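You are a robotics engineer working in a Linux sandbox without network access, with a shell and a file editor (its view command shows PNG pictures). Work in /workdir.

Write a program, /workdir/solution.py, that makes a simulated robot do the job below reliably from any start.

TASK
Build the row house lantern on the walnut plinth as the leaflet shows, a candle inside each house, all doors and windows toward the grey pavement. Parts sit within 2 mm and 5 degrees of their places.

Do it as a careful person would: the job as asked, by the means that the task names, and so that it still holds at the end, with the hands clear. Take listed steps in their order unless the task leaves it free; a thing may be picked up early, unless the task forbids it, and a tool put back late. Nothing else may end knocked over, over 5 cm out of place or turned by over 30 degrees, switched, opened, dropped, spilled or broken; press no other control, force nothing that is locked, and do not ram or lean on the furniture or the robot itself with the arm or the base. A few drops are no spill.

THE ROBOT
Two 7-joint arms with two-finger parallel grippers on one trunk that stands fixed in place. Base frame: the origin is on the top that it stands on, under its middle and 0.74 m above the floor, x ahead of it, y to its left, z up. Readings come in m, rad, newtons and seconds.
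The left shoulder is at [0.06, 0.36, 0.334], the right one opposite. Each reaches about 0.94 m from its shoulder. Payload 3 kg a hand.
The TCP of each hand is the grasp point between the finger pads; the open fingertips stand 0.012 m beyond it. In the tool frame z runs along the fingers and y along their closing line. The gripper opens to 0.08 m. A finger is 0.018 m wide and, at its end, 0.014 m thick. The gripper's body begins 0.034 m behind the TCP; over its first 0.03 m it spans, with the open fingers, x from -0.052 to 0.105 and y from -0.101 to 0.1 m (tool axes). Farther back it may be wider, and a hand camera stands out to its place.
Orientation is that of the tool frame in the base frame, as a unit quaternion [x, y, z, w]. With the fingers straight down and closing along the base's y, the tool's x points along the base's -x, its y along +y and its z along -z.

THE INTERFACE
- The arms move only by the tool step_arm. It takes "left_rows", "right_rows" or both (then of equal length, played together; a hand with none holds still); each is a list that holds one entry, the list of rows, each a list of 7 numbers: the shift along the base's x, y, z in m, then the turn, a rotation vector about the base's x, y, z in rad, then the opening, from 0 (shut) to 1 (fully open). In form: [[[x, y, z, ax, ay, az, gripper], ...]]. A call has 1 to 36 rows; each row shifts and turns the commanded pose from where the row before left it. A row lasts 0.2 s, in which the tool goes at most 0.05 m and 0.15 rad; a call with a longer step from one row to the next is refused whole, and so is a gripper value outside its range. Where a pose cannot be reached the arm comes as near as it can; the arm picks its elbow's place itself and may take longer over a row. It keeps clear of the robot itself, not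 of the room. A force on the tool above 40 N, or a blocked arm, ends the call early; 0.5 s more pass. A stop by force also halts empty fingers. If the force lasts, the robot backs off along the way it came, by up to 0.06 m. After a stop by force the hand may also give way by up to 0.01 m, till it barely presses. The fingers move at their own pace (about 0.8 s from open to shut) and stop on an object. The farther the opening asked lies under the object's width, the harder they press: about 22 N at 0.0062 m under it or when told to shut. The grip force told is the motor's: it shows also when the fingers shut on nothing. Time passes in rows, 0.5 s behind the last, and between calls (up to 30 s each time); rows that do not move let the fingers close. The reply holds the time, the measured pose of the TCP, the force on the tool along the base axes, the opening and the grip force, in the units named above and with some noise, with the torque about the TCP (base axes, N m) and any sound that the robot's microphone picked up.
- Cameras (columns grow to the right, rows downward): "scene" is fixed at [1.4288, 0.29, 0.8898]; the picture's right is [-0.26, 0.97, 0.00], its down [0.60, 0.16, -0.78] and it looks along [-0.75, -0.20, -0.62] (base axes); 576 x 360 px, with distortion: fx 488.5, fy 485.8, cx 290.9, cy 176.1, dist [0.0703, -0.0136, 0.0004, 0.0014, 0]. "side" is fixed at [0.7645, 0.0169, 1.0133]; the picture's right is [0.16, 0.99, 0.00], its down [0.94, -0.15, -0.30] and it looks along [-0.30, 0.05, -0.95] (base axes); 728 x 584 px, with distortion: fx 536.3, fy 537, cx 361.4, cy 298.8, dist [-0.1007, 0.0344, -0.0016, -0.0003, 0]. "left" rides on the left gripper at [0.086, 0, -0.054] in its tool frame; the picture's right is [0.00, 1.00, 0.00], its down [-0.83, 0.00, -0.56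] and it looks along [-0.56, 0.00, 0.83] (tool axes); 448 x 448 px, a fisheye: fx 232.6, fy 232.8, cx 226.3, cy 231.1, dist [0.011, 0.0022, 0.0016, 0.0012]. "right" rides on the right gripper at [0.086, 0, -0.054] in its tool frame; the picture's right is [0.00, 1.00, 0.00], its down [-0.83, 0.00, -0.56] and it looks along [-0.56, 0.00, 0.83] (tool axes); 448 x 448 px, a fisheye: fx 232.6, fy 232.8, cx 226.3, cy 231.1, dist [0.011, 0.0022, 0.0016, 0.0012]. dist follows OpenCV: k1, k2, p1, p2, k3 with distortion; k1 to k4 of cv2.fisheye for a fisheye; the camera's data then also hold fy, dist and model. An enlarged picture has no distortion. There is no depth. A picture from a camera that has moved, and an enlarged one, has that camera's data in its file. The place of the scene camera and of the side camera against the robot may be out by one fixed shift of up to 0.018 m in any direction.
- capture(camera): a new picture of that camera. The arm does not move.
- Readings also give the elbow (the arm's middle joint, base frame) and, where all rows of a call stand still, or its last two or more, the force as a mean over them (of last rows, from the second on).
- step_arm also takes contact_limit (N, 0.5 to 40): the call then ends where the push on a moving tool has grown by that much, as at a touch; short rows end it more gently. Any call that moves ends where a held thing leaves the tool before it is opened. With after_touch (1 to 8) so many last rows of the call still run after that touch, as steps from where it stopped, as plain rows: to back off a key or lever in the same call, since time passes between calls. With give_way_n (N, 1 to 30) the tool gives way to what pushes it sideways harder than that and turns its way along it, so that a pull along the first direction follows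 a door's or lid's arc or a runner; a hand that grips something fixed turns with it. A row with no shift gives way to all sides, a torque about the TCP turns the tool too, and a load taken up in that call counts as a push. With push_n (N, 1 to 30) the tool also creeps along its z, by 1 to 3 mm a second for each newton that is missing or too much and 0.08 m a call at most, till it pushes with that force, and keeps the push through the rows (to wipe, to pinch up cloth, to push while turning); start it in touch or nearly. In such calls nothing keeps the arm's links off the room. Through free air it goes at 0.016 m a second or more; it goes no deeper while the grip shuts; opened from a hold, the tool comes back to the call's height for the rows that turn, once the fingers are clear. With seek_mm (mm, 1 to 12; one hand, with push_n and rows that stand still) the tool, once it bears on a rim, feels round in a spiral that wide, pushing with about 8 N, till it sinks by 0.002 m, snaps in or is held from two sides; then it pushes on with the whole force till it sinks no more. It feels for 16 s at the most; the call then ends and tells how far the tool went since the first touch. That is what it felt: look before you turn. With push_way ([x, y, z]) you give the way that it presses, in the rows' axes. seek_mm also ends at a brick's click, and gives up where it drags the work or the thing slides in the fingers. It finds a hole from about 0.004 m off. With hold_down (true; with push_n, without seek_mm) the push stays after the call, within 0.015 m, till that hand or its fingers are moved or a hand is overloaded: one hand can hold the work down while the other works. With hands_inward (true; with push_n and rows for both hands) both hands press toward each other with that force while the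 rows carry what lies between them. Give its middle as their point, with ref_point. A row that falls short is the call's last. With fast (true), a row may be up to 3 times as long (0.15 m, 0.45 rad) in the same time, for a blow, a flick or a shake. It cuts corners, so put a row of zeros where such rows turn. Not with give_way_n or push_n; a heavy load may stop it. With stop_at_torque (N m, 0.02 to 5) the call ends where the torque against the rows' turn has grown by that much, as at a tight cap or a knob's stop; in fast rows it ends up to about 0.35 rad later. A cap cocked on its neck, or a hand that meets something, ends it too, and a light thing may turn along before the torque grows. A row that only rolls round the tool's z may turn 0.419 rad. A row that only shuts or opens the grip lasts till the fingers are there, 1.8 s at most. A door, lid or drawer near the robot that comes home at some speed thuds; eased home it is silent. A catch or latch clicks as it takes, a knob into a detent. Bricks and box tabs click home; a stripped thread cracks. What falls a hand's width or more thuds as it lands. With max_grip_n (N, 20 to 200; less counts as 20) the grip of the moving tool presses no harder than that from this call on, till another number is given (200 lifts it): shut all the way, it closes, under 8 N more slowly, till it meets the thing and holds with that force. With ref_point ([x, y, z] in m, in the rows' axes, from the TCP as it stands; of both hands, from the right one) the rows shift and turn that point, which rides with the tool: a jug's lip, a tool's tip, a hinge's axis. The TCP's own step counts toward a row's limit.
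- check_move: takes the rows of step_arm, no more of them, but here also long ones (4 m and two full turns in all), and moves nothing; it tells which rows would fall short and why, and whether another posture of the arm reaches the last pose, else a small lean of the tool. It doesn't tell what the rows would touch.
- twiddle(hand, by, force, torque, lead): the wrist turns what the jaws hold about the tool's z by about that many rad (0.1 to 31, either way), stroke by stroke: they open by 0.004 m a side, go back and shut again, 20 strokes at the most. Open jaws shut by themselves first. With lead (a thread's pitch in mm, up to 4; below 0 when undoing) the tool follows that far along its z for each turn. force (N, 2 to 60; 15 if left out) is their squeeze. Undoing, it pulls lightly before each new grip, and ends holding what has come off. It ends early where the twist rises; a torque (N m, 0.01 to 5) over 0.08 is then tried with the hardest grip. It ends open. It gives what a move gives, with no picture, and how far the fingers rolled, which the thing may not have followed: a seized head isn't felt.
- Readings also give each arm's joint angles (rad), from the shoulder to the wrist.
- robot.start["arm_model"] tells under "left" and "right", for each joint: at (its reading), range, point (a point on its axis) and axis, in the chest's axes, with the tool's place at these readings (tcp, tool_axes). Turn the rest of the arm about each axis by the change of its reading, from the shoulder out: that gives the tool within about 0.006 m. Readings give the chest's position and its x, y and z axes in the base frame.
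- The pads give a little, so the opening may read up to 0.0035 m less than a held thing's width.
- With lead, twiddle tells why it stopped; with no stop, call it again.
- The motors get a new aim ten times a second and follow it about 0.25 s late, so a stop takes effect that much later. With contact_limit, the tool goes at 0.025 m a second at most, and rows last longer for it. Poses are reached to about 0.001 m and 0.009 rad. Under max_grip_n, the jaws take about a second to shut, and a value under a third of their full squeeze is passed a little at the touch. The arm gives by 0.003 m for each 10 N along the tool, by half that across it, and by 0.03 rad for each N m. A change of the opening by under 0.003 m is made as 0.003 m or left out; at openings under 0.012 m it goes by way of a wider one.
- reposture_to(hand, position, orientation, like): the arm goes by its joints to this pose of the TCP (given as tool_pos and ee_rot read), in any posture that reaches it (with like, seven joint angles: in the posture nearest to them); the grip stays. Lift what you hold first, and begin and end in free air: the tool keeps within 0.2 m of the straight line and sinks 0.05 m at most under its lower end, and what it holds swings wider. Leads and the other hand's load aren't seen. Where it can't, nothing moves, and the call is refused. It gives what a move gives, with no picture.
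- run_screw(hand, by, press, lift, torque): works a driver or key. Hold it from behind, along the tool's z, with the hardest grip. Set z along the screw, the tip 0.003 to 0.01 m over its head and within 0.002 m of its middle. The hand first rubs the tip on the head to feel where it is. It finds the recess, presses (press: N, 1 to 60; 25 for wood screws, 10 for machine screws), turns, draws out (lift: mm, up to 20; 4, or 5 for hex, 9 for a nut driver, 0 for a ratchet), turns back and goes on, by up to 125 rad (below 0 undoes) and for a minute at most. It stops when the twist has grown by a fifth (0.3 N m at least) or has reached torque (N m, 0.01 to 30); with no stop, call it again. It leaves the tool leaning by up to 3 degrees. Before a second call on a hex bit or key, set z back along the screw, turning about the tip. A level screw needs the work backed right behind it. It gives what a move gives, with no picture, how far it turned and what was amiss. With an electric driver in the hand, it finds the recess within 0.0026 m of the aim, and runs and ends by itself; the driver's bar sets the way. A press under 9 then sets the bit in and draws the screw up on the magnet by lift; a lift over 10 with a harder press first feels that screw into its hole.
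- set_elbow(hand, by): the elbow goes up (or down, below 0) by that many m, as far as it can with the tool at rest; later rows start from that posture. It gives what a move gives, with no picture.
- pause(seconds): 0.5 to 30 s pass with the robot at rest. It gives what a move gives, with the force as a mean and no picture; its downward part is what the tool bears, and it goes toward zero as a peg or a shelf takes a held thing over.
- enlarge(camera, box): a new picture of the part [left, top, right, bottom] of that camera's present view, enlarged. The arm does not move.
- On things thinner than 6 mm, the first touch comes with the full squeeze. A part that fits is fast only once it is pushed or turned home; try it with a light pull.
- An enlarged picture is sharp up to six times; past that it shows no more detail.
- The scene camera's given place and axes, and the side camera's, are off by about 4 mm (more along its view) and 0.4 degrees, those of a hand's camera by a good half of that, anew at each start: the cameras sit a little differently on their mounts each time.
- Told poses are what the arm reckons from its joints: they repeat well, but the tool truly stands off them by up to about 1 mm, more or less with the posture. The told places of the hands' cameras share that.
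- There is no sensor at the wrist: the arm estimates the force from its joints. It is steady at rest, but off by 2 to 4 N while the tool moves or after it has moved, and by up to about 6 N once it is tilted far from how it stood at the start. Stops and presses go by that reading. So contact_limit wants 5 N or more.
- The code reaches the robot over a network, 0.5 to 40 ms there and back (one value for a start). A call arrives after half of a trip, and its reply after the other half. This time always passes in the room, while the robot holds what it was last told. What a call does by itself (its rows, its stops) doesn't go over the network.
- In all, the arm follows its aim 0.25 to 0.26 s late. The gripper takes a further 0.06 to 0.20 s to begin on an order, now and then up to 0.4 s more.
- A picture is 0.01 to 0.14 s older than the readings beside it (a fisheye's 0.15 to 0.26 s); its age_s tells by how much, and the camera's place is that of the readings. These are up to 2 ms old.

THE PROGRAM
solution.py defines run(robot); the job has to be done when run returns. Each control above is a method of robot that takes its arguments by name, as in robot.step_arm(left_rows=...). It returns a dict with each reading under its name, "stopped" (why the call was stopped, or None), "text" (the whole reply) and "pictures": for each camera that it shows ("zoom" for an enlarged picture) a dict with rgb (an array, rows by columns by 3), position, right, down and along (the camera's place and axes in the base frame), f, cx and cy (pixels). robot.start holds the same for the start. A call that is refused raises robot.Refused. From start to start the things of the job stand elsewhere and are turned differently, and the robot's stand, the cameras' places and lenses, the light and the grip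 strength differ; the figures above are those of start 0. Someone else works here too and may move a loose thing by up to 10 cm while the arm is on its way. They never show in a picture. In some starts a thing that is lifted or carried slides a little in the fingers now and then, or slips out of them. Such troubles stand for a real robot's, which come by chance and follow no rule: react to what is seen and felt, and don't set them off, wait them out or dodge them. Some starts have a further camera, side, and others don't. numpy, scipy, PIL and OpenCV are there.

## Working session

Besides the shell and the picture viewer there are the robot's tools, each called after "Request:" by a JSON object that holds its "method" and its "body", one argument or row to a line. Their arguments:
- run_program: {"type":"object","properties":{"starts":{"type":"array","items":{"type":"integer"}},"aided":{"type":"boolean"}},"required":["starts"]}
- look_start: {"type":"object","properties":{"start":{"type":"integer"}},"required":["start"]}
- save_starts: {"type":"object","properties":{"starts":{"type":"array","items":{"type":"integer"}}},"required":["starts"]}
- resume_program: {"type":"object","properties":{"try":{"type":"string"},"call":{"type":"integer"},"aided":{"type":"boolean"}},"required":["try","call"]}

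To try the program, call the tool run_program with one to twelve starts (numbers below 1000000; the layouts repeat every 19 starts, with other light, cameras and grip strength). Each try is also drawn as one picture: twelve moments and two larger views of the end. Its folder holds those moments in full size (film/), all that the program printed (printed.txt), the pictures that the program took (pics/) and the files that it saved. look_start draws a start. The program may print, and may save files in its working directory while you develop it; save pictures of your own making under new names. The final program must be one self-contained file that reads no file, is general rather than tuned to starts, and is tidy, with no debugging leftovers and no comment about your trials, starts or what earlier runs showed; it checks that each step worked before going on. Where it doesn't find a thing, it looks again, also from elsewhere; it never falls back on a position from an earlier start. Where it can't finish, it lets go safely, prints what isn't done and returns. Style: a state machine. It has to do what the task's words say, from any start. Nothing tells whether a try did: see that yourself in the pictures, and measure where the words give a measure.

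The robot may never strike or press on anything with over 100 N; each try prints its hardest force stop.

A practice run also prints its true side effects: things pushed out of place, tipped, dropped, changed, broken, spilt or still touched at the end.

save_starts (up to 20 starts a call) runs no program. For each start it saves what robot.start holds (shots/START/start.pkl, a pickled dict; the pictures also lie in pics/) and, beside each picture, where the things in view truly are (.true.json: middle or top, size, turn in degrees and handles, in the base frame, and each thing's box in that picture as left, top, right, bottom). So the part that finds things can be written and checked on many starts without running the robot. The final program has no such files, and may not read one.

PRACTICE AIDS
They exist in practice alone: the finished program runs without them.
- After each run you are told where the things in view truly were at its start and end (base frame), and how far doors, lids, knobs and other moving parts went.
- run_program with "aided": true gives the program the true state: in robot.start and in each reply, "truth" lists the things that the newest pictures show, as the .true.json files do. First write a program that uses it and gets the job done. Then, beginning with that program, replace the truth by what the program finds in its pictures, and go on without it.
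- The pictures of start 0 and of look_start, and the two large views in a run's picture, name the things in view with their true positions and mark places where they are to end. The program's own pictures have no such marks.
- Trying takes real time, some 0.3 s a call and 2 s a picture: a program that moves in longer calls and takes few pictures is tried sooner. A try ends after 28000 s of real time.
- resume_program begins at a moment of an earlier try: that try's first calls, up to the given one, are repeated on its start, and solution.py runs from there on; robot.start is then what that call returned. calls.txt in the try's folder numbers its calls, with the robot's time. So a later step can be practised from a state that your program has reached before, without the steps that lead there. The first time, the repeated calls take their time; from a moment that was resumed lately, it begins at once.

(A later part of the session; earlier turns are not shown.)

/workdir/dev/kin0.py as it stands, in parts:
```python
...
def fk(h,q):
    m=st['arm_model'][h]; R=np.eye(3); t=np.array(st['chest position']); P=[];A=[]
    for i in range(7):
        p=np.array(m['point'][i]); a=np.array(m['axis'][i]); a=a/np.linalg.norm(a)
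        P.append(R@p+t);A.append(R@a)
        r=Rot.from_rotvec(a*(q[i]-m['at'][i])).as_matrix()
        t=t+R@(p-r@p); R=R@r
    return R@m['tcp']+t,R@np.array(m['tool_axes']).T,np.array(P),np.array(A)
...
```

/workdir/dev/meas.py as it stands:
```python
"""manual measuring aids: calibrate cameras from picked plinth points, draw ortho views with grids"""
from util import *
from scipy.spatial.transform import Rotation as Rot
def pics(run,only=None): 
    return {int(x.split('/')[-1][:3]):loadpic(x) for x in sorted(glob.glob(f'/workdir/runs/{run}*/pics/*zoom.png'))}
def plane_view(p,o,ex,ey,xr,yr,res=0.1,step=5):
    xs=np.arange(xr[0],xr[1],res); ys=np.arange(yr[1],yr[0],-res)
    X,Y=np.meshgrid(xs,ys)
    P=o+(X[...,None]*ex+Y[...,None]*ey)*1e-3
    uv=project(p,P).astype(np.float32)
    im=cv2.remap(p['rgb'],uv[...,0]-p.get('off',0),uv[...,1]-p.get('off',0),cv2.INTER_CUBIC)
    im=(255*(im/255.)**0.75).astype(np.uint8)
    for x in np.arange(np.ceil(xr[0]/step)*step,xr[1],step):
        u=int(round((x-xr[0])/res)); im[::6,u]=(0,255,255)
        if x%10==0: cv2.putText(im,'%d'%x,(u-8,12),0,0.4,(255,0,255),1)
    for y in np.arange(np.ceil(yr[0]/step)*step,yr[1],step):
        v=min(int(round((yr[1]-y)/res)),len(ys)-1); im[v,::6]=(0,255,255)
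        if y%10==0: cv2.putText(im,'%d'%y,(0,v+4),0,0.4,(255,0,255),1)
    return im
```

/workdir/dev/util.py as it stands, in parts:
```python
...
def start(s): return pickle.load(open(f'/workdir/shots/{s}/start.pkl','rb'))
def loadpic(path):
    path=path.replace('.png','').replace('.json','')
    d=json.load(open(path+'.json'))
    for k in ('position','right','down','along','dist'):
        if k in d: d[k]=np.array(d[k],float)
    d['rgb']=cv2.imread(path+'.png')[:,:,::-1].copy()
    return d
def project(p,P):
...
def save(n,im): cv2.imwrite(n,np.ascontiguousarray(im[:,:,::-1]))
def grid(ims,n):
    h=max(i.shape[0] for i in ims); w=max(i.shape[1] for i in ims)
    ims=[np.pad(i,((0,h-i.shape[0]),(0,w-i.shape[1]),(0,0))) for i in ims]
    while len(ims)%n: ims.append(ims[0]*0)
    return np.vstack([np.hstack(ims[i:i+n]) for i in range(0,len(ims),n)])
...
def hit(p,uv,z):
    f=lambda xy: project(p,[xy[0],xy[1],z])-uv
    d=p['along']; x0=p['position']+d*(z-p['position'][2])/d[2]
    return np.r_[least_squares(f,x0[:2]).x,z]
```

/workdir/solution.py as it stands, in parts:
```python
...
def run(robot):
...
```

View /tmp/a.png

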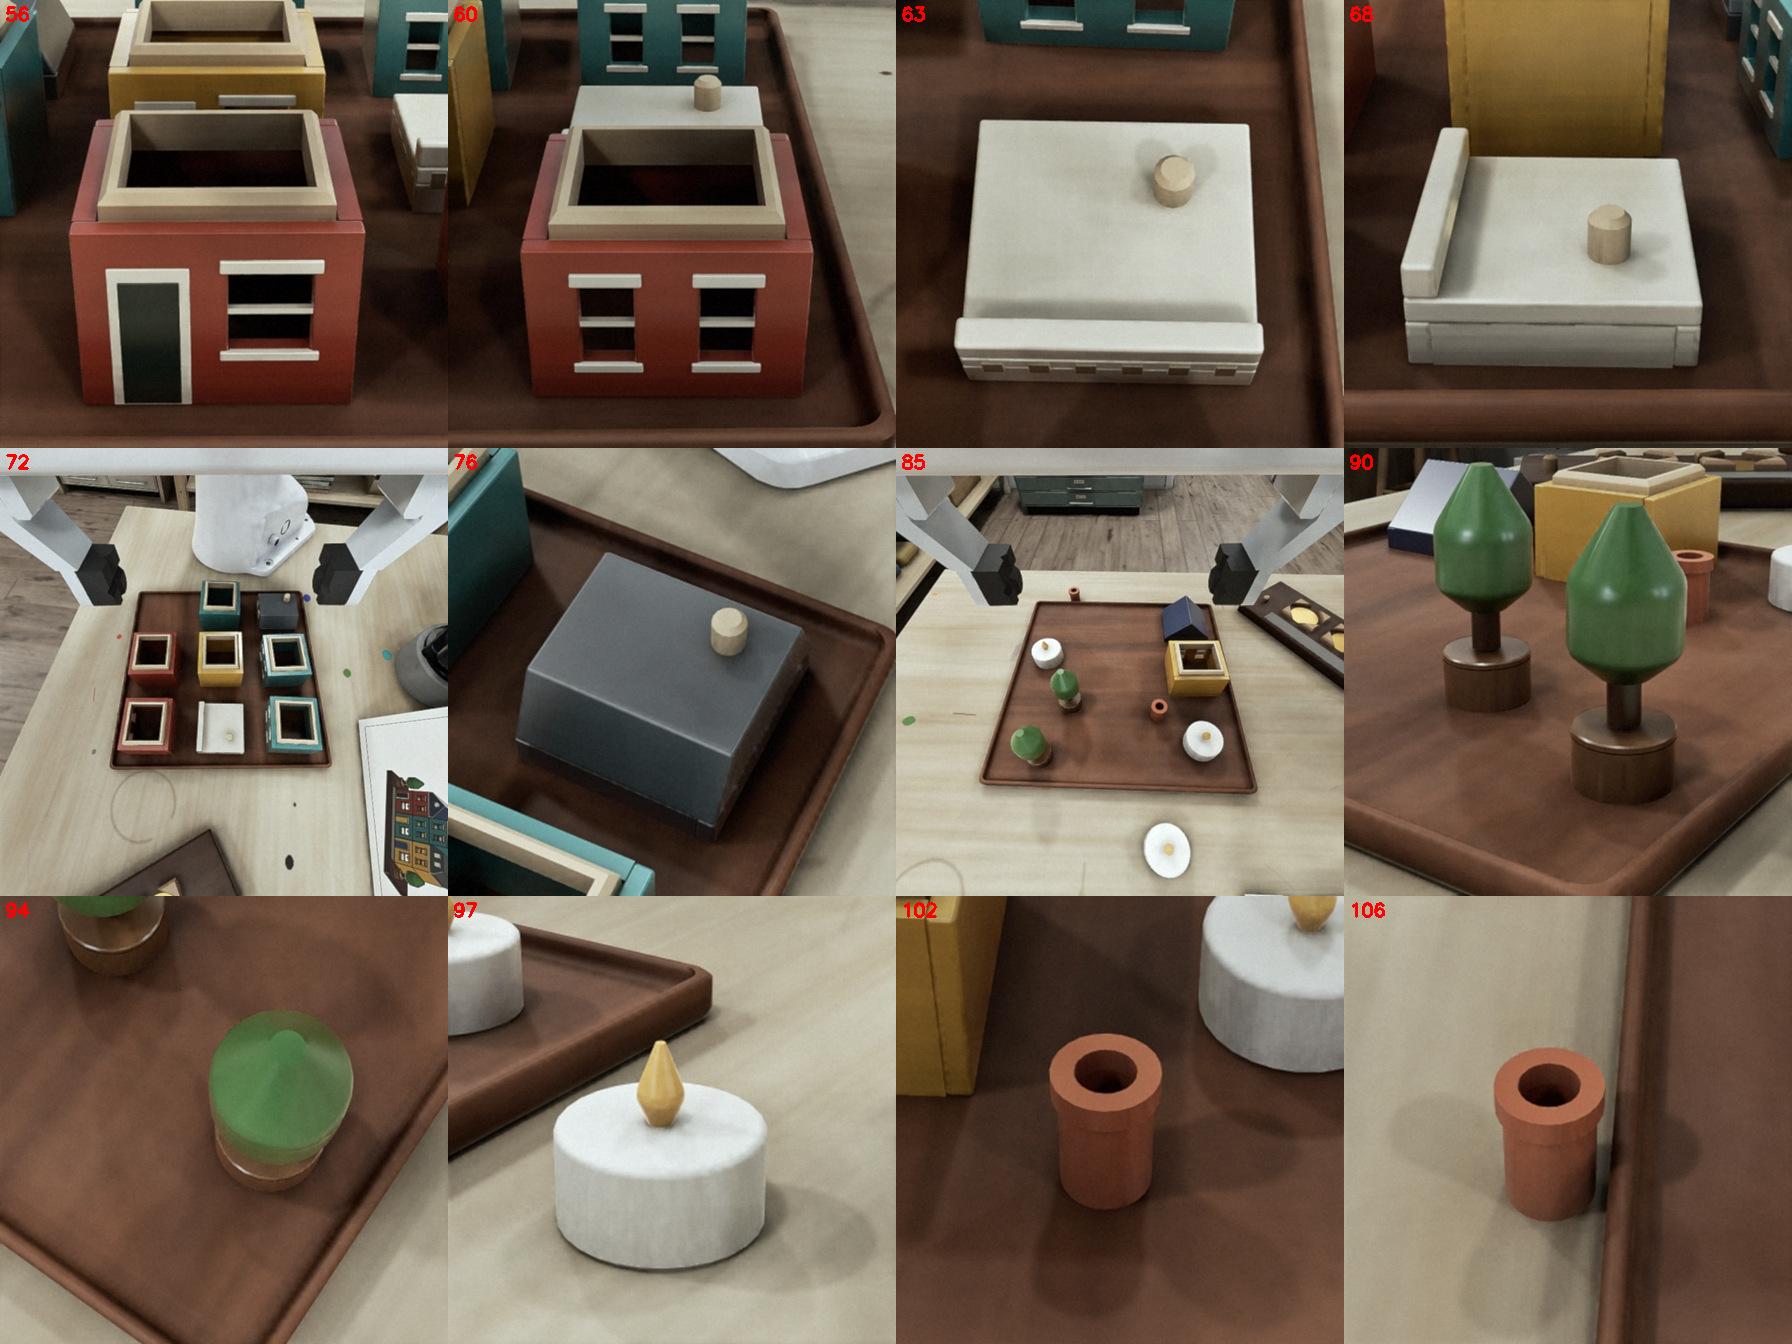

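```bash
mkdir -p /workdir/dev/src; cd /workdir/dev; cat > src/p0_head.py <<'EOF'
"""Builds the row house lantern on its plinth.

The hand cameras find every thing by fitting a model of its edges and colours to
enlarged pictures.  A planner tests each grip against models of the arms and of all
that stands on the table.  A state machine takes the parts in the leaflet's order:
locate, plan, grasp, carry, seat, verify.
"""
import itertools
from dataclasses import dataclass, field

import cv2
import numpy as np
from scipy.spatial.transform import Rotation

MM = 1e-3
DEG = np.pi / 180
X, Y, Z = np.eye(3)


# ---------------------------------------------------------------- poses

def turn(vector):
    """The rotation matrix of a rotation vector."""
    return cv2.Rodrigues(np.asarray(vector, float))[0]


def turn_between(start, end):
    """The rotation vector that takes one rotation matrix to another."""
    return Rotation.from_matrix(end @ start.T).as_rotvec()


def pose(position=(0, 0, 0), rotation=np.eye(3)):
    result = np.eye(4)
    result[:3, :3], result[:3, 3] = rotation, position
    return result


def inverse(frame):
    return pose(-frame[:3, :3].T @ frame[:3, 3], frame[:3, :3].T)


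def carry(frame, points):
    """Points given in a frame, as seen from that frame's parent."""
    return points @ frame[:3, :3].T + frame[:3, 3]


def shifted(frame, shift):
    return pose(frame[:3, 3] + shift, frame[:3, :3])


def nudged(frame, step, pivot):
    """A frame shifted by step[:3] and turned by step[3:] about a pivot."""
    rotation = turn(step[3:])
    return pose(pivot + step[:3] + rotation @ (frame[:3, 3] - pivot), rotation @ frame[:3, :3])


def heading(frame):
    return np.arctan2(frame[1, 0] - frame[0, 1], frame[0, 0] + frame[1, 1])


def lean(frame):
    """The angle between a frame's z and the vertical."""
    return np.arccos(np.clip(frame[2, 2], -1, 1))


def wrapped(angle):
    return (angle + np.pi) % (2 * np.pi) - np.pi


def length(vectors):
    return np.linalg.norm(vectors, axis=-1)


def unit(vectors):
    return vectors / (length(vectors)[..., None] + 1e-15)


def dots(first, second):
    return np.einsum('...i,...i', first, second)
EOF
cat > src/p1_mesh.py <<'EOF'


# ---------------------------------------------------------------- shapes

def loft(rings, paints):
    """A solid through anticlockwise rings (mm), closed at both ends.

    paints names the colour of each band between two rings, or of all of them.
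    """
    rings = np.array(rings, float) * MM
    paints = paints.split()
    paints = paints * (len(rings) - 1) if len(paints) == 1 else paints
    return rings, paints


def boxy(profile, paints, x=0.0, y=0.0):
    """A loft of rectangles, each given as half width, half depth and height."""
    return loft([[(x + i * a, y + j * b, z) for i, j in ((1, -1), (1, 1), (-1, 1), (-1, -1))]
                 for a, b, z in profile], paints)


def block(xs, ys, zs, paint):
    a, b = np.ptp(xs) / 2, np.ptp(ys) / 2
    return boxy([(0, 0, zs[0]), (a, b, zs[0]), (a, b, zs[1]), (0, 0, zs[1])], paint, np.mean(xs), np.mean(ys))


def lathed(profile, paints, x=0.0, y=0.0, sides=24):
    """A loft of circles, each given as radius and height."""
    angles = np.arange(sides) * 2 * np.pi / sides
    spread = 2 / (1 + np.cos(np.pi / sides))
    return loft([[(x + spread * r * np.cos(a), y + spread * r * np.sin(a), z) for a in angles]
                 for r, z in profile], paints)


class Shape:
    """The faces, edges and colours of a thing.  Its origin is the middle of its foot."""

    def __init__(self, lofts, spacing=2 * MM):
        quads, paints, edges = [], [], []
        for rings, bands in lofts:
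            bands_count, sides = len(rings) - 1, rings.shape[1]
            after = np.roll(rings, -1, axis=1)
            quads.append(np.stack([rings[:-1], after[:-1], after[1:], rings[1:]], 2).reshape(-1, 4, 3))
            face = len(paints) + np.arange(bands_count * sides).reshape(bands_count, sides)
            paints += [paint for paint in bands for _ in range(sides)]
            for i, j in itertools.product(range(bands_count), range(sides)):
                edges.append((rings[i, j], rings[i + 1, j], face[i, j], face[i, j - 1]))
                if i:
                    edges.append((rings[i, j], after[i, j], face[i, j], face[i - 1, j]))
        self.quads = np.concatenate(quads)
        self.paints = np.array(paints)
        areas = np.cross(self.quads[:, 2] - self.quads[:, 0], self.quads[:, 3] - self.quads[:, 1]) / 2
        self.normals, self.areas = unit(areas), length(areas)
        self.low, self.high = self.quads.min((0, 1)), self.quads.max((0, 1))
        self.centre, self.half = (self.low + self.high) / 2, (self.high - self.low) / 2
        self.radius = length(self.half)
        self.corners = self.centre + self.half * np.array(list(itertools.product((-1, 1), repeat=3)))
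        self.sample_edges(edges, spacing)
        self.sample_faces(2 * spacing)

    def sample_edges(self, edges, spacing):
        starts, ends, first, second = (np.array(column) for column in zip(*edges))
        bend = dots(self.normals[first], self.normals[second])
        spans = length(ends - starts)
        counts = np.where((bend < 0.9999) & (spans > 0.3 * MM), np.maximum(1, np.round(spans / spacing)), 0).astype(int)
        edge = np.repeat(np.arange(len(counts)), counts)
        share = (np.concatenate([np.arange(n) for n in counts]) + 0.5) / counts[edge]
        self.edge_points = starts[edge] + share[:, None] * (ends - starts)[edge]
        self.edge_ways = unit(ends - starts)[edge]
        self.edge_spans = spans[edge] / counts[edge]
        self.edge_faces = np.stack([first, second], 1)[edge]
        self.edge_creased = (bend < np.cos(40 * DEG))[edge]

    def sample_faces(self, spacing):
        count = int(self.areas.sum() / spacing ** 2)
        steps = np.arange(count) + 0.5
        self.skin_faces = np.searchsorted(np.cumsum(self.areas), steps / count * self.areas.sum())
        u, v = (0.15 + 0.7 * (steps * ratio % 1)[:, None] for ratio in (0.7548777, 0.5698403))
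        a, b, c, d = self.quads[self.skin_faces].transpose(1, 0, 2)
        self.skin = (a + u * (b - a)) * (1 - v) + (d + u * (c - d)) * v

    def facing(self, eye):
        return dots(self.normals, eye - self.quads[:, 0]) > 1e-9

    def hides(self, eye, points):
        """Which points lie behind one of the faces, as seen from an eye."""
        front = self.facing(eye)
        corners, normals, rays = self.quads[front] - eye, self.normals[front], points - eye
        behind = rays @ normals.T < dots(normals, corners[:, 0]) - 0.05 * MM
        for k in range(4):
            behind &= rays @ np.cross(corners[:, k], corners[:, (k + 1) % 4]).T <= 1e-16
        return behind.any(1)

    def edges_seen(self, eye):
        """The edge samples that show from an eye, as outline or as crease."""
        fronts = self.facing(eye)[self.edge_faces].sum(1)
        index = np.flatnonzero((fronts == 1) | (fronts == 2) & self.edge_creased)
        return index[~self.hides(eye, self.edge_points[index])]

    def skin_seen(self, eye):
        slant = dots(self.normals[self.skin_faces], unit(eye - self.skin))
        index = np.flatnonzero((slant > 0.2) & (self.paints[self.skin_faces] != '-'))
        return index[~self.hides(eye, self.skin[index])]
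EOF
cat > shapefit.py <<'EOF'
from meas import *
import copy
exec(open('src/p0_head.py').read()); exec(open('src/p1_mesh.py').read())
def peg(x,y,z,r,h,c): return lathed([(0,z),(r,z),(r,z+h-c),(r-c,z+h),(0,z+h)],'pale',x,y,16)
def plinth(p):
    h=p['h']; L=[block((-p['a'],p['a']),(-p['b'],p['b']),(0,h),'walnut'),block((-p['pa'],p['pa']),(p['py0'],p['py1']),(h,h+p['ph']),'grey')]
    for s in(-1,1): L.append(peg(s*p['gx'],p['gy'],h,p['gr'],p['gh'],p['gc']))
    for k in(-1,0,1):
        c=np.array([k*p['pitch'],p['sy']])
        L.append(lathed([(0,h),(p['dr'],h),(p['dr'],h+p['dh']),(0,h+p['dh'])],'brass',*c))
        for i,j in itertools.product((-1,1),repeat=2):
            def tri(e,z):
                a,b,l=p['wa']-e,p['wb']-e,p['wl']-e*(2+2**.5)
                t=[(a,b),(a-l,b),(a,b-l)]
                t=[(c[0]+i*x,c[1]+j*y,z) for x,y in t]
                return t if i*j>0 else t[::-1]
            top=tri(p['wc'],h+p['wh']); m=np.mean(top,0)
            L.append(loft([[(m[0],m[1],h)]*3,tri(0,h),tri(0,h+p['wh']-p['wc']),top,[m]*3],'pale'))
    return L
def storey(p):
    h=p['h']; t=h+p['lh']; a,b=p['la'],p['lb']; c=p['lc']
    L=[boxy([(24,22,0),(p['a'],p['b'],0),(p['a'],p['b'],h),(a,b,h),(a,b,t-c),(a-c,b-c,t),(p['ia'],p['ib'],t),(p['ia'],p['ib'],h-p['id']),(24,22,h-p['id']),(24,22,0)],'w w w pale pale pale - - -')]
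    f=(-26-p['out'],-26)
    wins=[p['wx'],-p['wx']] if 'dx0' not in p else [p['wx']]
    for x in wins:
        for z,t,w in((p['z0'],p['t0'],p['w0']),(p['z1'],p['t1'],p['w1'])): L.append(block((x-w,x+w),f,(z,z+t),'white'))
    if 'dx0' in p: L.append(block((p['dx0'],p['dx1']),(-26.4,-26),(0,p['dz']),'white'))
    return L
def gable(p): return [boxy([(0,0,0),(p['a'],p['b'],0),(p['a'],p['b'],p['e']),(0,p['b'],p['t'])],'navy'),
    loft([[(r*np.cos(a),y,p['cz']+r*np.sin(a)) for a in np.arange(16)*np.pi/8] for r,y in((0,-26),(p['cr'],-26),(p['cr'],-26.4),(0,-26.4))],'white')]
def flat(p): return [block((-p['a'],p['a']),(-p['b'],p['b']),(0,p['h']),'w'),block((-p['a'],p['a']),(-p['b'],p['py']),(p['h'],p['pz']),'w'),peg(p['gx'],p['gy'],p['h'],p['gr'],p['gh'],p['gc'])]
def mansard(p): return [boxy([(0,0,0),(p['a'],p['b'],0),(p['a'],p['b'],p['e']),(p['ta'],p['b'],p['h']),(0,0,p['h'])],'w'),peg(p['gx'],p['gy'],p['h'],p['gr'],p['gh'],p['gc'])]
def candle(p): return [lathed([(0,0),(p['r'],0),(p['r'],p['h']),(0,p['h'])],'w'),lathed([(0,p['h']),(p['f0'],p['h']),(p['f1'],p['fz']),(p['f2'],p['t']),(0,p['t'])],'w',sides=12)]
def chimney(p): return [lathed([(p['i'],0),(p['r'],0),(p['r'],p['c']),(p['R'],p['c']),(p['R'],p['t']),(p['i'],p['t']),(p['i'],0)],'w')]
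def tree(p): return [lathed([(0,0),(p['pr'],0),(p['pr'],p['ph']),(p['tr'],p['ph']),(p['tr'],p['z0']),(p['r0'],p['z0']),(p['r'],p['z1']),(p['r'],p['z2']),(p['r3'],p['t']),(0,p['t'])],'w')]
def tray(p): return [boxy([(0,0,0),(p['a'],p['b'],0),(p['a'],p['b'],p['h']),(p['a']-p['w'],p['b']-p['w'],p['h']),(p['a']-p['w'],p['b']-p['w'],5),(0,0,5)],'w')]
def corrected(p,d,off):
    q=dict(p); R=np.stack([p['right'],p['down'],p['along']],1); u,_,v=np.linalg.svd(R); R=u@v
    q['position']=p['position']+R@d[:3]*MM; R=R@turn(d[3:6]*MM*5); q['right'],q['down'],q['along']=R.T
    q['cx']=p['cx']+off; q['cy']=p['cy']+off
    return q
def search(p,uv,n,reach):
    if 'log' not in p['cache']: p['cache']['log']=cv2.GaussianBlur(np.log(p['rgb'].astype(np.float32)+25),(0,0),0.7)
    s=np.arange(-reach-1,reach+1.01,0.5); t=np.stack([-n[:,1],n[:,0]],1)
    prof=0
    for k in(-2,-1,0,1,2):
        g=(uv[:,None]+s[None,:,None]*n[:,None]+k*t[:,None]).astype(np.float32)
        prof=prof+cv2.remap(p['cache']['log'],g[...,0],g[...,1],cv2.INTER_LINEAR)/5
    d=length(prof[:,2:]-prof[:,:-2]); s=s[1:-1]
    pk=(d[:,1:-1]>=d[:,2:])&(d[:,1:-1]>d[:,:-2]); sc=pk*np.sqrt(d[:,1:-1])*np.exp(-0.5*(s[1:-1]/reach*1.3)**2)
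    b=sc.argmax(1)+1; i=np.arange(len(b)); l,m,r=d[i,b-1],d[i,b],d[i,b+1]
    return s[b]+0.25*(l-r)/np.minimum(l-2*m+r,-1e-9), (sc.max(1)>0)*m**2/(m**2+0.05**2)
class Bundle:
    def __init__(s): s.par={}; s.free={}; s.obs=[]; s.maker={}
    def x(s): return np.array([s.par[g][k] for g in s.free for k in s.free[g]])
    def setx(s,x):
        i=0
        for g in s.free:
            for k in s.free[g]: s.par[g][k]=x[i]; i+=1
    def T(s,o): p=s.par[o]; return pose(np.array([p['x'],p['y'],p['z']])*MM,turn(Z*p['yaw']*DEG))
    def cam(s,c,p): return corrected(p,np.array([s.par[c][k] for k in range(6)]),s.par['off']['o'])
    def shapes(s): return {k:Shape(m(s.par[k]),spacing=1.5*MM if k not in('plinth','tray') else 3*MM) for k,m in s.maker.items() if any(o[0]==k for o in s.obs)}
    def associate(s,reach):
        sh=s.shapes(); s.A=[]
        for k,o,c,p in s.obs:
            p.setdefault('cache',{}); q=s.cam(c,p); T=s.T(o); S=sh[k]; i=S.edges_seen(carry(inverse(T),q['position']))
            P=carry(T,S.edge_points[i]); uv=project(q,P); ok=((uv>6)&(uv<441)).all(1); i,P,uv=i[ok],P[ok],uv[ok]
            t=unit(project(q,P+1e-4*S.edge_ways[i]@T[:3,:3].T)-uv); n=np.stack([-t[:,1],t[:,0]],1)
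            scale=q['f']/((P-q['position'])@q['along'])*MM
            d,w=search(q,uv,n,max(1.5,np.round(reach*scale.mean())))
            e=S.edge_faces[i]; 
            s.A.append((k,o,c,p,e,S.edge_points[i],uv+d[:,None]*n,n,np.sqrt(w)/scale,s.anchor(S,i)))
    def anchor(s,S,i):
        f=S.edge_faces[i,0]; Q=S.quads[f]; P=S.edge_points[i]
        best=np.zeros(len(i),int); bd=np.full(len(i),9.); bt=np.zeros(len(i))
        for k in range(4):
            a,b=Q[:,k],Q[:,(k+1)%4]; t=np.clip(dots(P-a,b-a)/(dots(b-a,b-a)+1e-20),0,1); d=length(a+t[:,None]*(b-a)-P)
            m=d<bd; best[m]=k; bd[m]=d[m]; bt[m]=t[m]
        return f,best,bt
    def quads(s,k):
        key=(k,tuple(s.par[k].values()))
        if key not in s.qc:
            out=[]
            for r,_ in s.maker[k](s.par[k]):
                a=np.roll(r,-1,1); out.append(np.stack([r[:-1],a[:-1],a[1:],r[1:]],2).reshape(-1,4,3))
            s.qc[key]=np.concatenate(out)
        return s.qc[key]
    def res(s,x):
        s.setx(x); out=[]
        for k,o,c,p,e,_,tg,n,w,(f,b,t) in s.A:
            Q=s.quads(k); P=Q[f,b]*(1-t[:,None])+Q[f,(b+1)%4]*t[:,None]
            out.append(w*dots(project(s.cam(c,p),carry(s.T(o),P))-tg,n))
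        return np.r_[np.concatenate(out),(x-s.x0)*0.03]
    def solve(s,reaches):
        for r in reaches:
            s.qc={}; s.associate(r); s.x0=s.x()
            sol=least_squares(s.res,s.x0,loss='cauchy',f_scale=max(0.15,r/4),max_nfev=8,diff_step=None); s.setx(sol.x)
        print('median res',np.median(abs(sol.fun)))
        for g in s.free: print(g,{k:round(float(s.par[g][k]),2) for k in s.free[g]})
    def draw(s,sel=None,name='/tmp/a.png',n=4,z=1):
        sh=s.shapes(); ims={}
        for k,o,c,p in (s.obs if sel is None else [s.obs[i] for i in sel]):
            im=ims.setdefault(id(p),cv2.resize(p['rgb'],None,fx=z,fy=z)); q=s.cam(c,p); T=s.T(o); S=sh[k]; i=S.edges_seen(carry(inverse(T),q['position']))
            for u in (project(q,carry(T,S.edge_points[i]))+.5)*z-.5:
                if abs(u).max()<2000: cv2.circle(im,tuple(int(round(v*8)) for v in u),8,(0,255,255),-1,cv2.LINE_AA,3)
        save(name,grid([i[::-1,::-1] for i in ims.values()],n))
EOF
cat > sf1.py <<'EOF'
from shapefit import *
p7,p4,p3=pics('007'),pics('004'),pics('003')
B=Bundle(); B.maker=dict(plinth=plinth)
B.par=dict(plinth=dict(a=125,b=45,h=16,pa=87,py0=-43,py1=-25,ph=0.8,gx=110,gy=-16,gr=4,gh=8,gc=1.2,pitch=58,sy=5,dr=17.3,dh=0.4,wa=23.4,wb=21.4,wl=18,wh=5,wc=1.2),
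  P=dict(x=474,y=-14,z=0,yaw=170),L={k:0. for k in range(6)},R={k:0. for k in range(6)},off=dict(o=-0.5))
ks=list(p7)
B.obs=[('plinth','P','R',p7[k]) for k in ks[:4]]+[('plinth','P','L',p7[k]) for k in ks[4:18]]+[('plinth','P','L',p4[k]) for k in (6,10,14)]+[('plinth','P','L',p3[k]) for k in (6,7,8,11,12,13)]
B.free=dict(P=['x','y','yaw'],L=list(range(6)),R=list(range(6)))
B.solve([5,4,3,2])
B.free['plinth']=[k for k in B.par['plinth']]
B.solve([2,1.5,1,0.7,0.5])
pickle.dump(B.par,open('par1.pkl','wb'))
B.draw([0,4,7,11,18,19,21,25])
EOF
time python3 sf1.py
```

```text
median res 0.4318009506970891
P {'x': 474.6, 'y': -13.67, 'yaw': 170.47}
L {0: -1.84, 1: 1.06, 2: -3.53, 3: -0.39, 4: -0.08, 5: 0.53}
R {0: -0.73, 1: -2.06, 2: 2.09, 3: -1.29, 4: -1.96, 5: -0.24}
median res 0.1945769935318373
P {'x': 474.64, 'y': -13.65, 'yaw': 170.36}
L {0: -1.27, 1: 1.58, 2: -3.42, 3: -0.1, 4: -0.5, 5: 0.86}
R {0: -0.2, 1: -0.09, 2: 1.83, 3: 0.05, 4: -2.54, 5: 0.2}
plinth {'a': 124.97, 'b': 44.77, 'h': 16.04, 'pa': 87.64, 'py0': -42.33, 'py1': -25.22, 'ph': 1.32, 'gx': 107.77, 'gy': -15.02, 'gr': 3.98, 'gh': 7.54, 'gc': -0.06, 'pitch': 58.36, 'sy': 5.09, 'dr': 17.45, 'dh': 0.3, 'wa': 23.15, 'wb': 21.12, 'wl': 18.29, 'wh': 4.04, 'wc': -0.08}
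real	0m13.546s
user	0m23.500s
sys	0m0.252s
```

View /tmp/a.png

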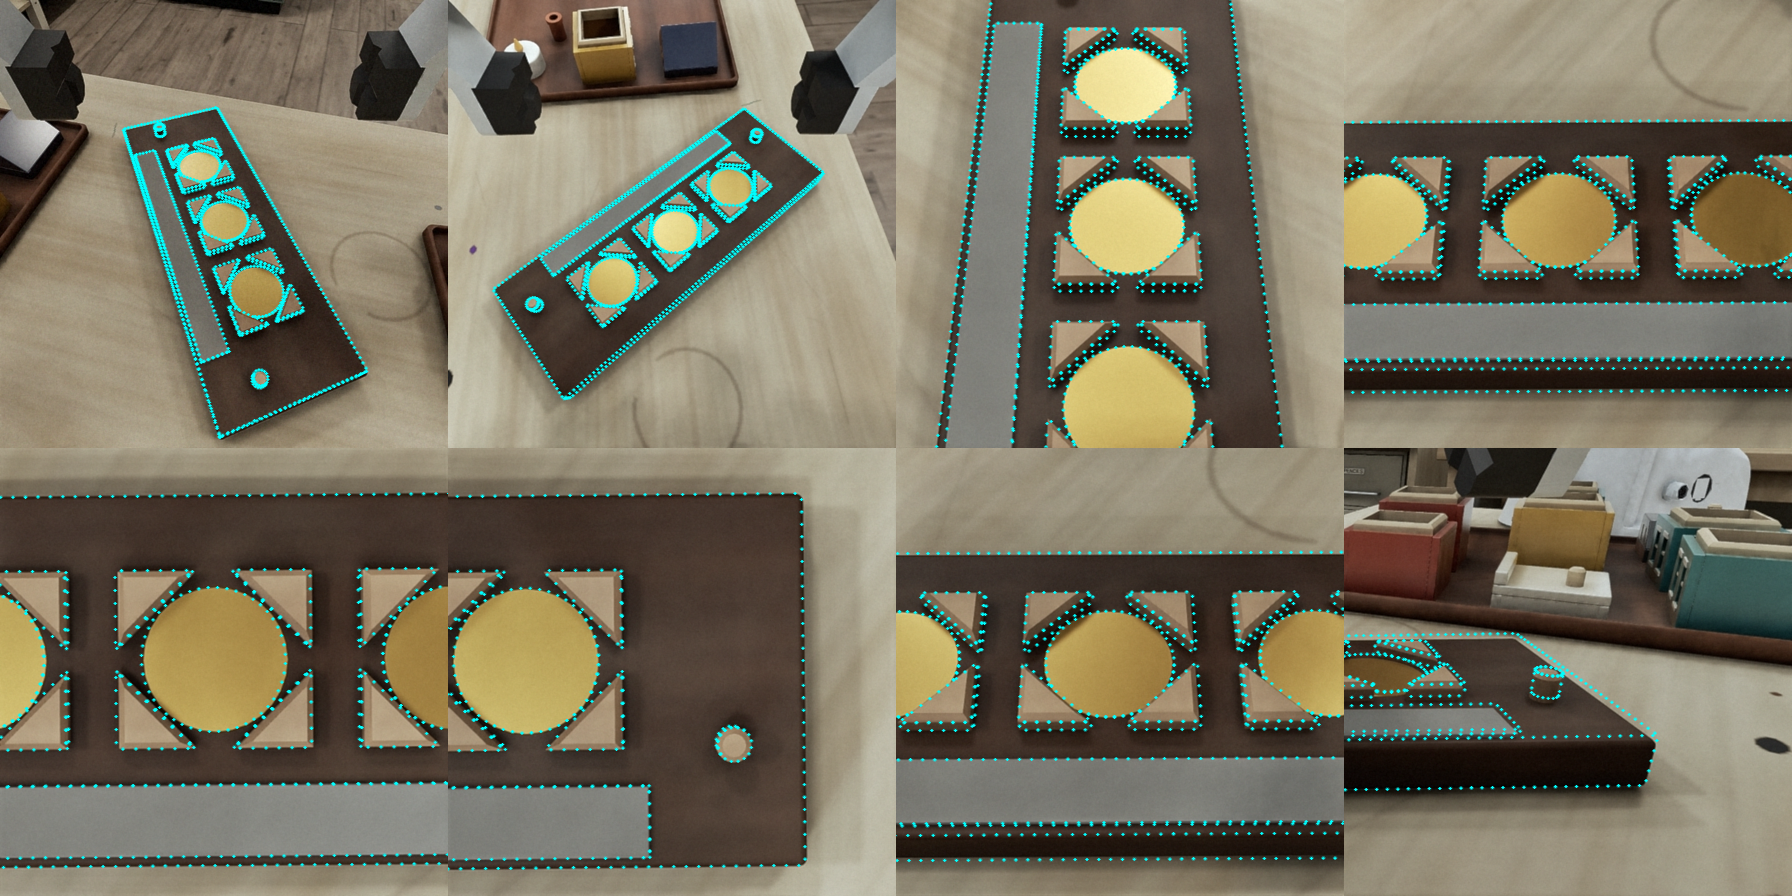

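```bash
cd /workdir/dev; python3 - <<'EOF'
import re
s=open('shapefit.py').read()
s=s.replace("np.log(p['rgb'].astype(np.float32)+25)","p['rgb'].astype(np.float32)/100")
s=s.replace("0.05**2","0.04**2")
s=s.replace("def cam(s,c,p): return corrected(p,np.array([s.par[c][k] for k in range(6)]),s.par['off']['o'])",
"""def cam(s,c,p):
        q=corrected(p,np.array([s.par[c][k] for k in range(6)]),s.par['off']['o'])
        if p.get('id') in s.par: q['position']=q['position']+MM*np.array([s.par[p['id']][k] for k in range(3)])
        return q
    def own(s):
        for k,o,c,p in s.obs:
            s.par.setdefault(p['id'],{k:0. for k in range(3)}); s.free[p['id']]=[0,1,2]""")
s=s.replace("return np.r_[np.concatenate(out),(x-s.x0)*0.03]","return np.r_[np.concatenate(out),(x-s.x0)*0.03,[0.25*s.par[g][k] for g in s.free if g[0]=='#' for k in range(3)]]")
s=s.replace("for g in s.free: print(g,{k:round(float(s.par[g][k]),2) for k in s.free[g]})","""for g in s.free:
            if g[0]!='#' and r<0.7: print(g,{k:round(float(s.par[g][k]),2) for k in s.free[g]})
        if r<0.7: print([(g,[round(float(v),1) for v in s.par[g].values()]) for g in s.free if g[0]=='#'])""")
s=s.replace("print('median res',np.median(abs(sol.fun)))","if r<0.7: print('median res',np.median(abs(sol.fun)))")
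open('shapefit.py','w').write(s)
s=open('meas.py').read()
s=s.replace("loadpic(x) for x","dict(loadpic(x),id='#'+run[-1]+'_'+x.split('/')[-1][:3]) for x")
open('meas.py','w').write(s)
EOF
cat > sf2.py <<'EOF'
from shapefit import *
p7,p4,p3=pics('007'),pics('004'),pics('003')
B=Bundle(); B.maker=dict(plinth=plinth); B.par=pickle.load(open('par1.pkl','rb'))
B.par['plinth'].update(a=125,b=45,gc=1.2,wc=1.2,gh=8.6,wh=5)
ks=list(p7)
B.obs=[('plinth','P','R',p7[k]) for k in ks[:4]]+[('plinth','P','L',p7[k]) for k in ks[4:18]]+[('plinth','P','L',p4[k]) for k in (6,10,14)]+[('plinth','P','L',p3[k]) for k in (6,7,8,11,12,13)]
B.free=dict(P=['x','y','yaw'],L=list(range(6)),R=list(range(6))); B.own()
B.free['plinth']=[k for k in B.par['plinth'] if k not in('a','gc','wc')]
B.solve([1.5,1,0.7,0.5,0.4])
pickle.dump(B.par,open('par2.pkl','wb'))
EOF
time python3 sf2.py
cat > sf3.py <<'EOF'
from shapefit import *
import sys
p7,p4,p5=pics('007'),pics('004'),pics('005')
base=pickle.load(open('par2.pkl','rb'))
L=lambda *a:[('L',p) for p in a]; R=lambda *a:[('R',p) for p in a]
o=lambda x,y,z,yaw: dict(x=x+.5,y=y+.2,z=z,yaw=yaw)
st=dict(a=28,b=26,lh=5,la=23.2,lb=21.2,lc=1.3,ia=19.2,ib=17.2,id=4,out=1.0)
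jobs=dict(
 upper=(storey,dict(st,h=36,wx=12,z0=6.5,t0=1.6,w0=7.2,z1=26,t1=2,w1=7.2),[(o(578,153,5,47),L(p4[18],p4[32])+R(p4[53],p4[62])),(o(337,-159,5,52),R(p4[70])+L(p7[60]))],['lc']),
 ground=(storey,dict(st,h=42,wx=11,z0=11,t0=1.6,w0=10,z1=32,t1=2,w1=10,dx0=-22,dx1=-5.5,dz=32),[(o(288,-226,5,53),R(p4[73],p4[84],p4[87])+L(p7[56]))],['lc']),
 gable=(gable,dict(a=28,b=26,e=9,t=35,cz=16,cr=5),[(o(634,97,5,46),L(p4[22],p4[35])+R(p4[57],p4[65]))],[]),
 flat=(flat,dict(a=28,b=26,h=14,py=-20,pz=22,gx=12,gy=11,gr=4,gh=9,gc=1.2),[(o(273,-112,5,52),R(p4[77],p4[80])+L(p7[63],p7[68]))],['gc']),
 mansard=(mansard,dict(a=28,b=26,e=8,ta=18,h=27,gx=-9,gy=11,gr=4,gh=9,gc=1.2),[(o(110,-197,5,53),L(p5[31],p5[35],p5[39],p5[44],p7[76]))],['gc']),
 candle=(candle,dict(r=17.5,h=18,f0=2,f1=3.8,fz=23,f2=.8,t=32),[(o(521,210,5,0),L(p4[29])),(o(717,259,5,0),L(p4[40])),(o(488,301,0,0),L(p7[97]))],[]),
 chimney=(chimney,dict(i=4.6,r=7,c=18,R=8,t=22),[(o(572,218,5,0),L(p4[25],p7[102])),(o(782,168,0,0),L(p7[106]))],[]),
 tree=(tree,dict(pr=11,ph=13,tr=3.5,z0=24,r0=5,r=12,z1=30,z2=44,r3=3,t=64),[(o(*(hit(p7[90],[447-(1623-1344),447-(775-448)],0.005)[:2]*1e3),5,0),L(p7[90],p7[94])),(o(*(hit(p4[43],[447-(1550-1344),447-(1222-896)],0.005)[:2]*1e3),5,0),L(p4[43],p7[90]))],[]),
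)
allims=[]
for name in sys.argv[1:]:
    mk,par,inst,fixed=jobs[name]
    B=Bundle(); B.maker={name:mk}; B.par=dict(copy.deepcopy(base)); B.par[name]={k:float(v) for k,v in par.items()}
    for i,(ps,views) in enumerate(inst):
        B.par[f'o{i}']=ps; B.free[f'o{i}']=['x','y']+(['yaw'] if name not in('candle','chimney','tree') else [])
        B.obs+=[(name,f'o{i}',c,p) for c,p in views]
    B.solve([4,3,2] if name=='tree' else [2,1.5]); B.own(); B.solve([1.5,1.2])
    B.free[name]=[k for k in par if k not in fixed]
    B.solve([3,2.5,2,1.5,1,0.8,0.6,0.4] if name in('tree','gable','flat','mansard') else [1.5,1.2,1,0.8,0.6,0.4])
    B.draw(name='/tmp/t.png',n=8); allims.append(cv2.imread('/tmp/t.png')[:,:4*448,::-1])
save('/tmp/a.png',grid(allims,1))
EOF
time python3 sf3.py upper gable flat mansard
```

```text
median res 0.13231715145702258
P {'x': 474.58, 'y': -13.76, 'yaw': 170.74}
L {0: -2.25, 1: -0.3, 2: -1.61, 3: -1.01, 4: 0.27, 5: -0.24}
R {0: -2.78, 1: -2.04, 2: 3.83, 3: -0.86, 4: -0.6, 5: -0.81}
plinth {'b': 44.81, 'h': 14.15, 'pa': 87.49, 'py0': -42.2, 'py1': -25.22, 'ph': 1.6, 'gx': 107.66, 'gy': -15.08, 'gr': 3.93, 'gh': 9.23, 'pitch': 58.34, 'sy': 5.05, 'dr': 17.37, 'dh': 0.46, 'wa': 22.98, 'wb': 20.93, 'wl': 17.84, 'wh': 6.13}
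[('#7_005', [0.8, -0.2, 0.0]), ('#7_008', [0.2, 0.3, 0.0]), ('#7_012', [0.2, -0.7, 0.2]), ('#7_015', [0.3, -0.8, -0.4]), ('#7_023', [-0.3, -0.2, -0.1]), ('#7_024', [-0.2, -0.0, -0.1]), ('#7_028', [-0.3, -0.1, -0.5]), ('#7_029', [-0.1, 0.0, -0.5]), ('#7_032', [0.1, -0.1, -0.4]), ('#7_033', [0.2, -0.0, -0.3]), ('#7_037', [-0.1, 0.2, -0.1]), ('#7_038', [0.1, 0.2, 0.1]), ('#7_041', [-0.0, -0.2, 0.2]), ('#7_042', [0.1, -0.3, 0.1]), ('#7_046', [0.1, -0.0, -0.2]), ('#7_047', [0.0, -0.1, -0.3]), ('#7_050', [-0.1, 0.3, -0.3]), ('#7_051', [-0.1, 0.1, -0.2]), ('#4_006', [0.4, -0.9, -0.2]), ('#4_010', [-0.2, -1.6, -0.3]), ('#4_014', [0.8, -0.6, -0.3]), ('#3_006', [-0.3, 0.6, 1.0]), ('#3_007', [0.2, 0.3, 0.9]), ('#3_008', [0.0, 0.3, 0.5]), ('#3_011', [-0.7, 0.3, 0.8]), ('#3_012', [-0.5, 0.6, 0.8]), ('#3_013', [-0.4, 1.2, 0.3])]
median res 0.06210608168735984
o0 {'x': 577.58, 'y': 154.26, 'yaw': 47.47}
o1 {'x': 336.78, 'y': -158.44, 'yaw': 52.92}
upper {'a': 28.33, 'b': 26.28, 'lh': 5.34, 'la': 22.94, 'lb': 22.03, 'ia': 19.54, 'ib': 17.55, 'id': 3.78, 'out': -0.05, 'h': 35.64, 'wx': 12.22, 'z0': 5.93, 't0': 0.03, 'w0': 7.06, 'z1': 25.89, 't1': 1.27, 'w1': 7.06}
[('#4_018', [0.5, 0.2, 1.8]), ('#4_032', [-0.7, 0.9, 2.1]), ('#4_053', [-3.1, -2.9, 2.6]), ('#4_062', [0.2, -0.9, 2.4]), ('#4_070', [-0.1, -0.2, 2.0]), ('#7_060', [0.2, 0.2, 1.6])]
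median res 0.04884886231207333
o0 {'x': 633.7, 'y': 97.41, 'yaw': 46.02}
gable {'a': 27.78, 'b': 25.44, 'e': 11.8, 't': 37.55, 'cz': 19.58, 'cr': 5.06}
[('#4_022', [-0.2, -0.2, 1.1]), ('#4_035', [0.2, -0.3, 2.6]), ('#4_057', [1.4, 2.5, 2.3]), ('#4_065', [-1.8, 0.3, 3.2])]
median res 0.0621234200249413
o0 {'x': 274.38, 'y': -111.01, 'yaw': 52.2}
flat {'a': 27.82, 'b': 25.75, 'h': 14.02, 'py': -20.06, 'pz': 20.27, 'gx': 11.96, 'gy': 9.97, 'gr': 3.95, 'gh': 8.86}
[('#4_077', [-0.0, 0.2, 0.4]), ('#4_080', [-0.0, -0.2, -0.6]), ('#7_063', [0.3, 1.0, 0.1]), ('#7_068', [-0.2, -0.4, 0.2])]
median res 0.06632967241426317
o0 {'x': 110.93, 'y': -196.37, 'yaw': 53.5}
mansard {'a': 27.73, 'b': 25.66, 'e': 8.72, 'ta': 19.17, 'h': 27.08, 'gx': -8.05, 'gy': 12.1, 'gr': 3.93, 'gh': 9.08}
[('#5_031', [-0.4, -0.4, 0.2]), ('#5_035', [0.4, 0.1, 0.7]), ('#5_039', [-0.8, 0.8, -0.7]), ('#5_044', [7.2, 6.1, 17.7]), ('#7_076', [0.3, -0.2, 0.1])]
real	0m25.833s
user	0m36.388s
sys	0m0.387s

real	0m6.760s
user	0m11.180s
sys	0m0.142s
```

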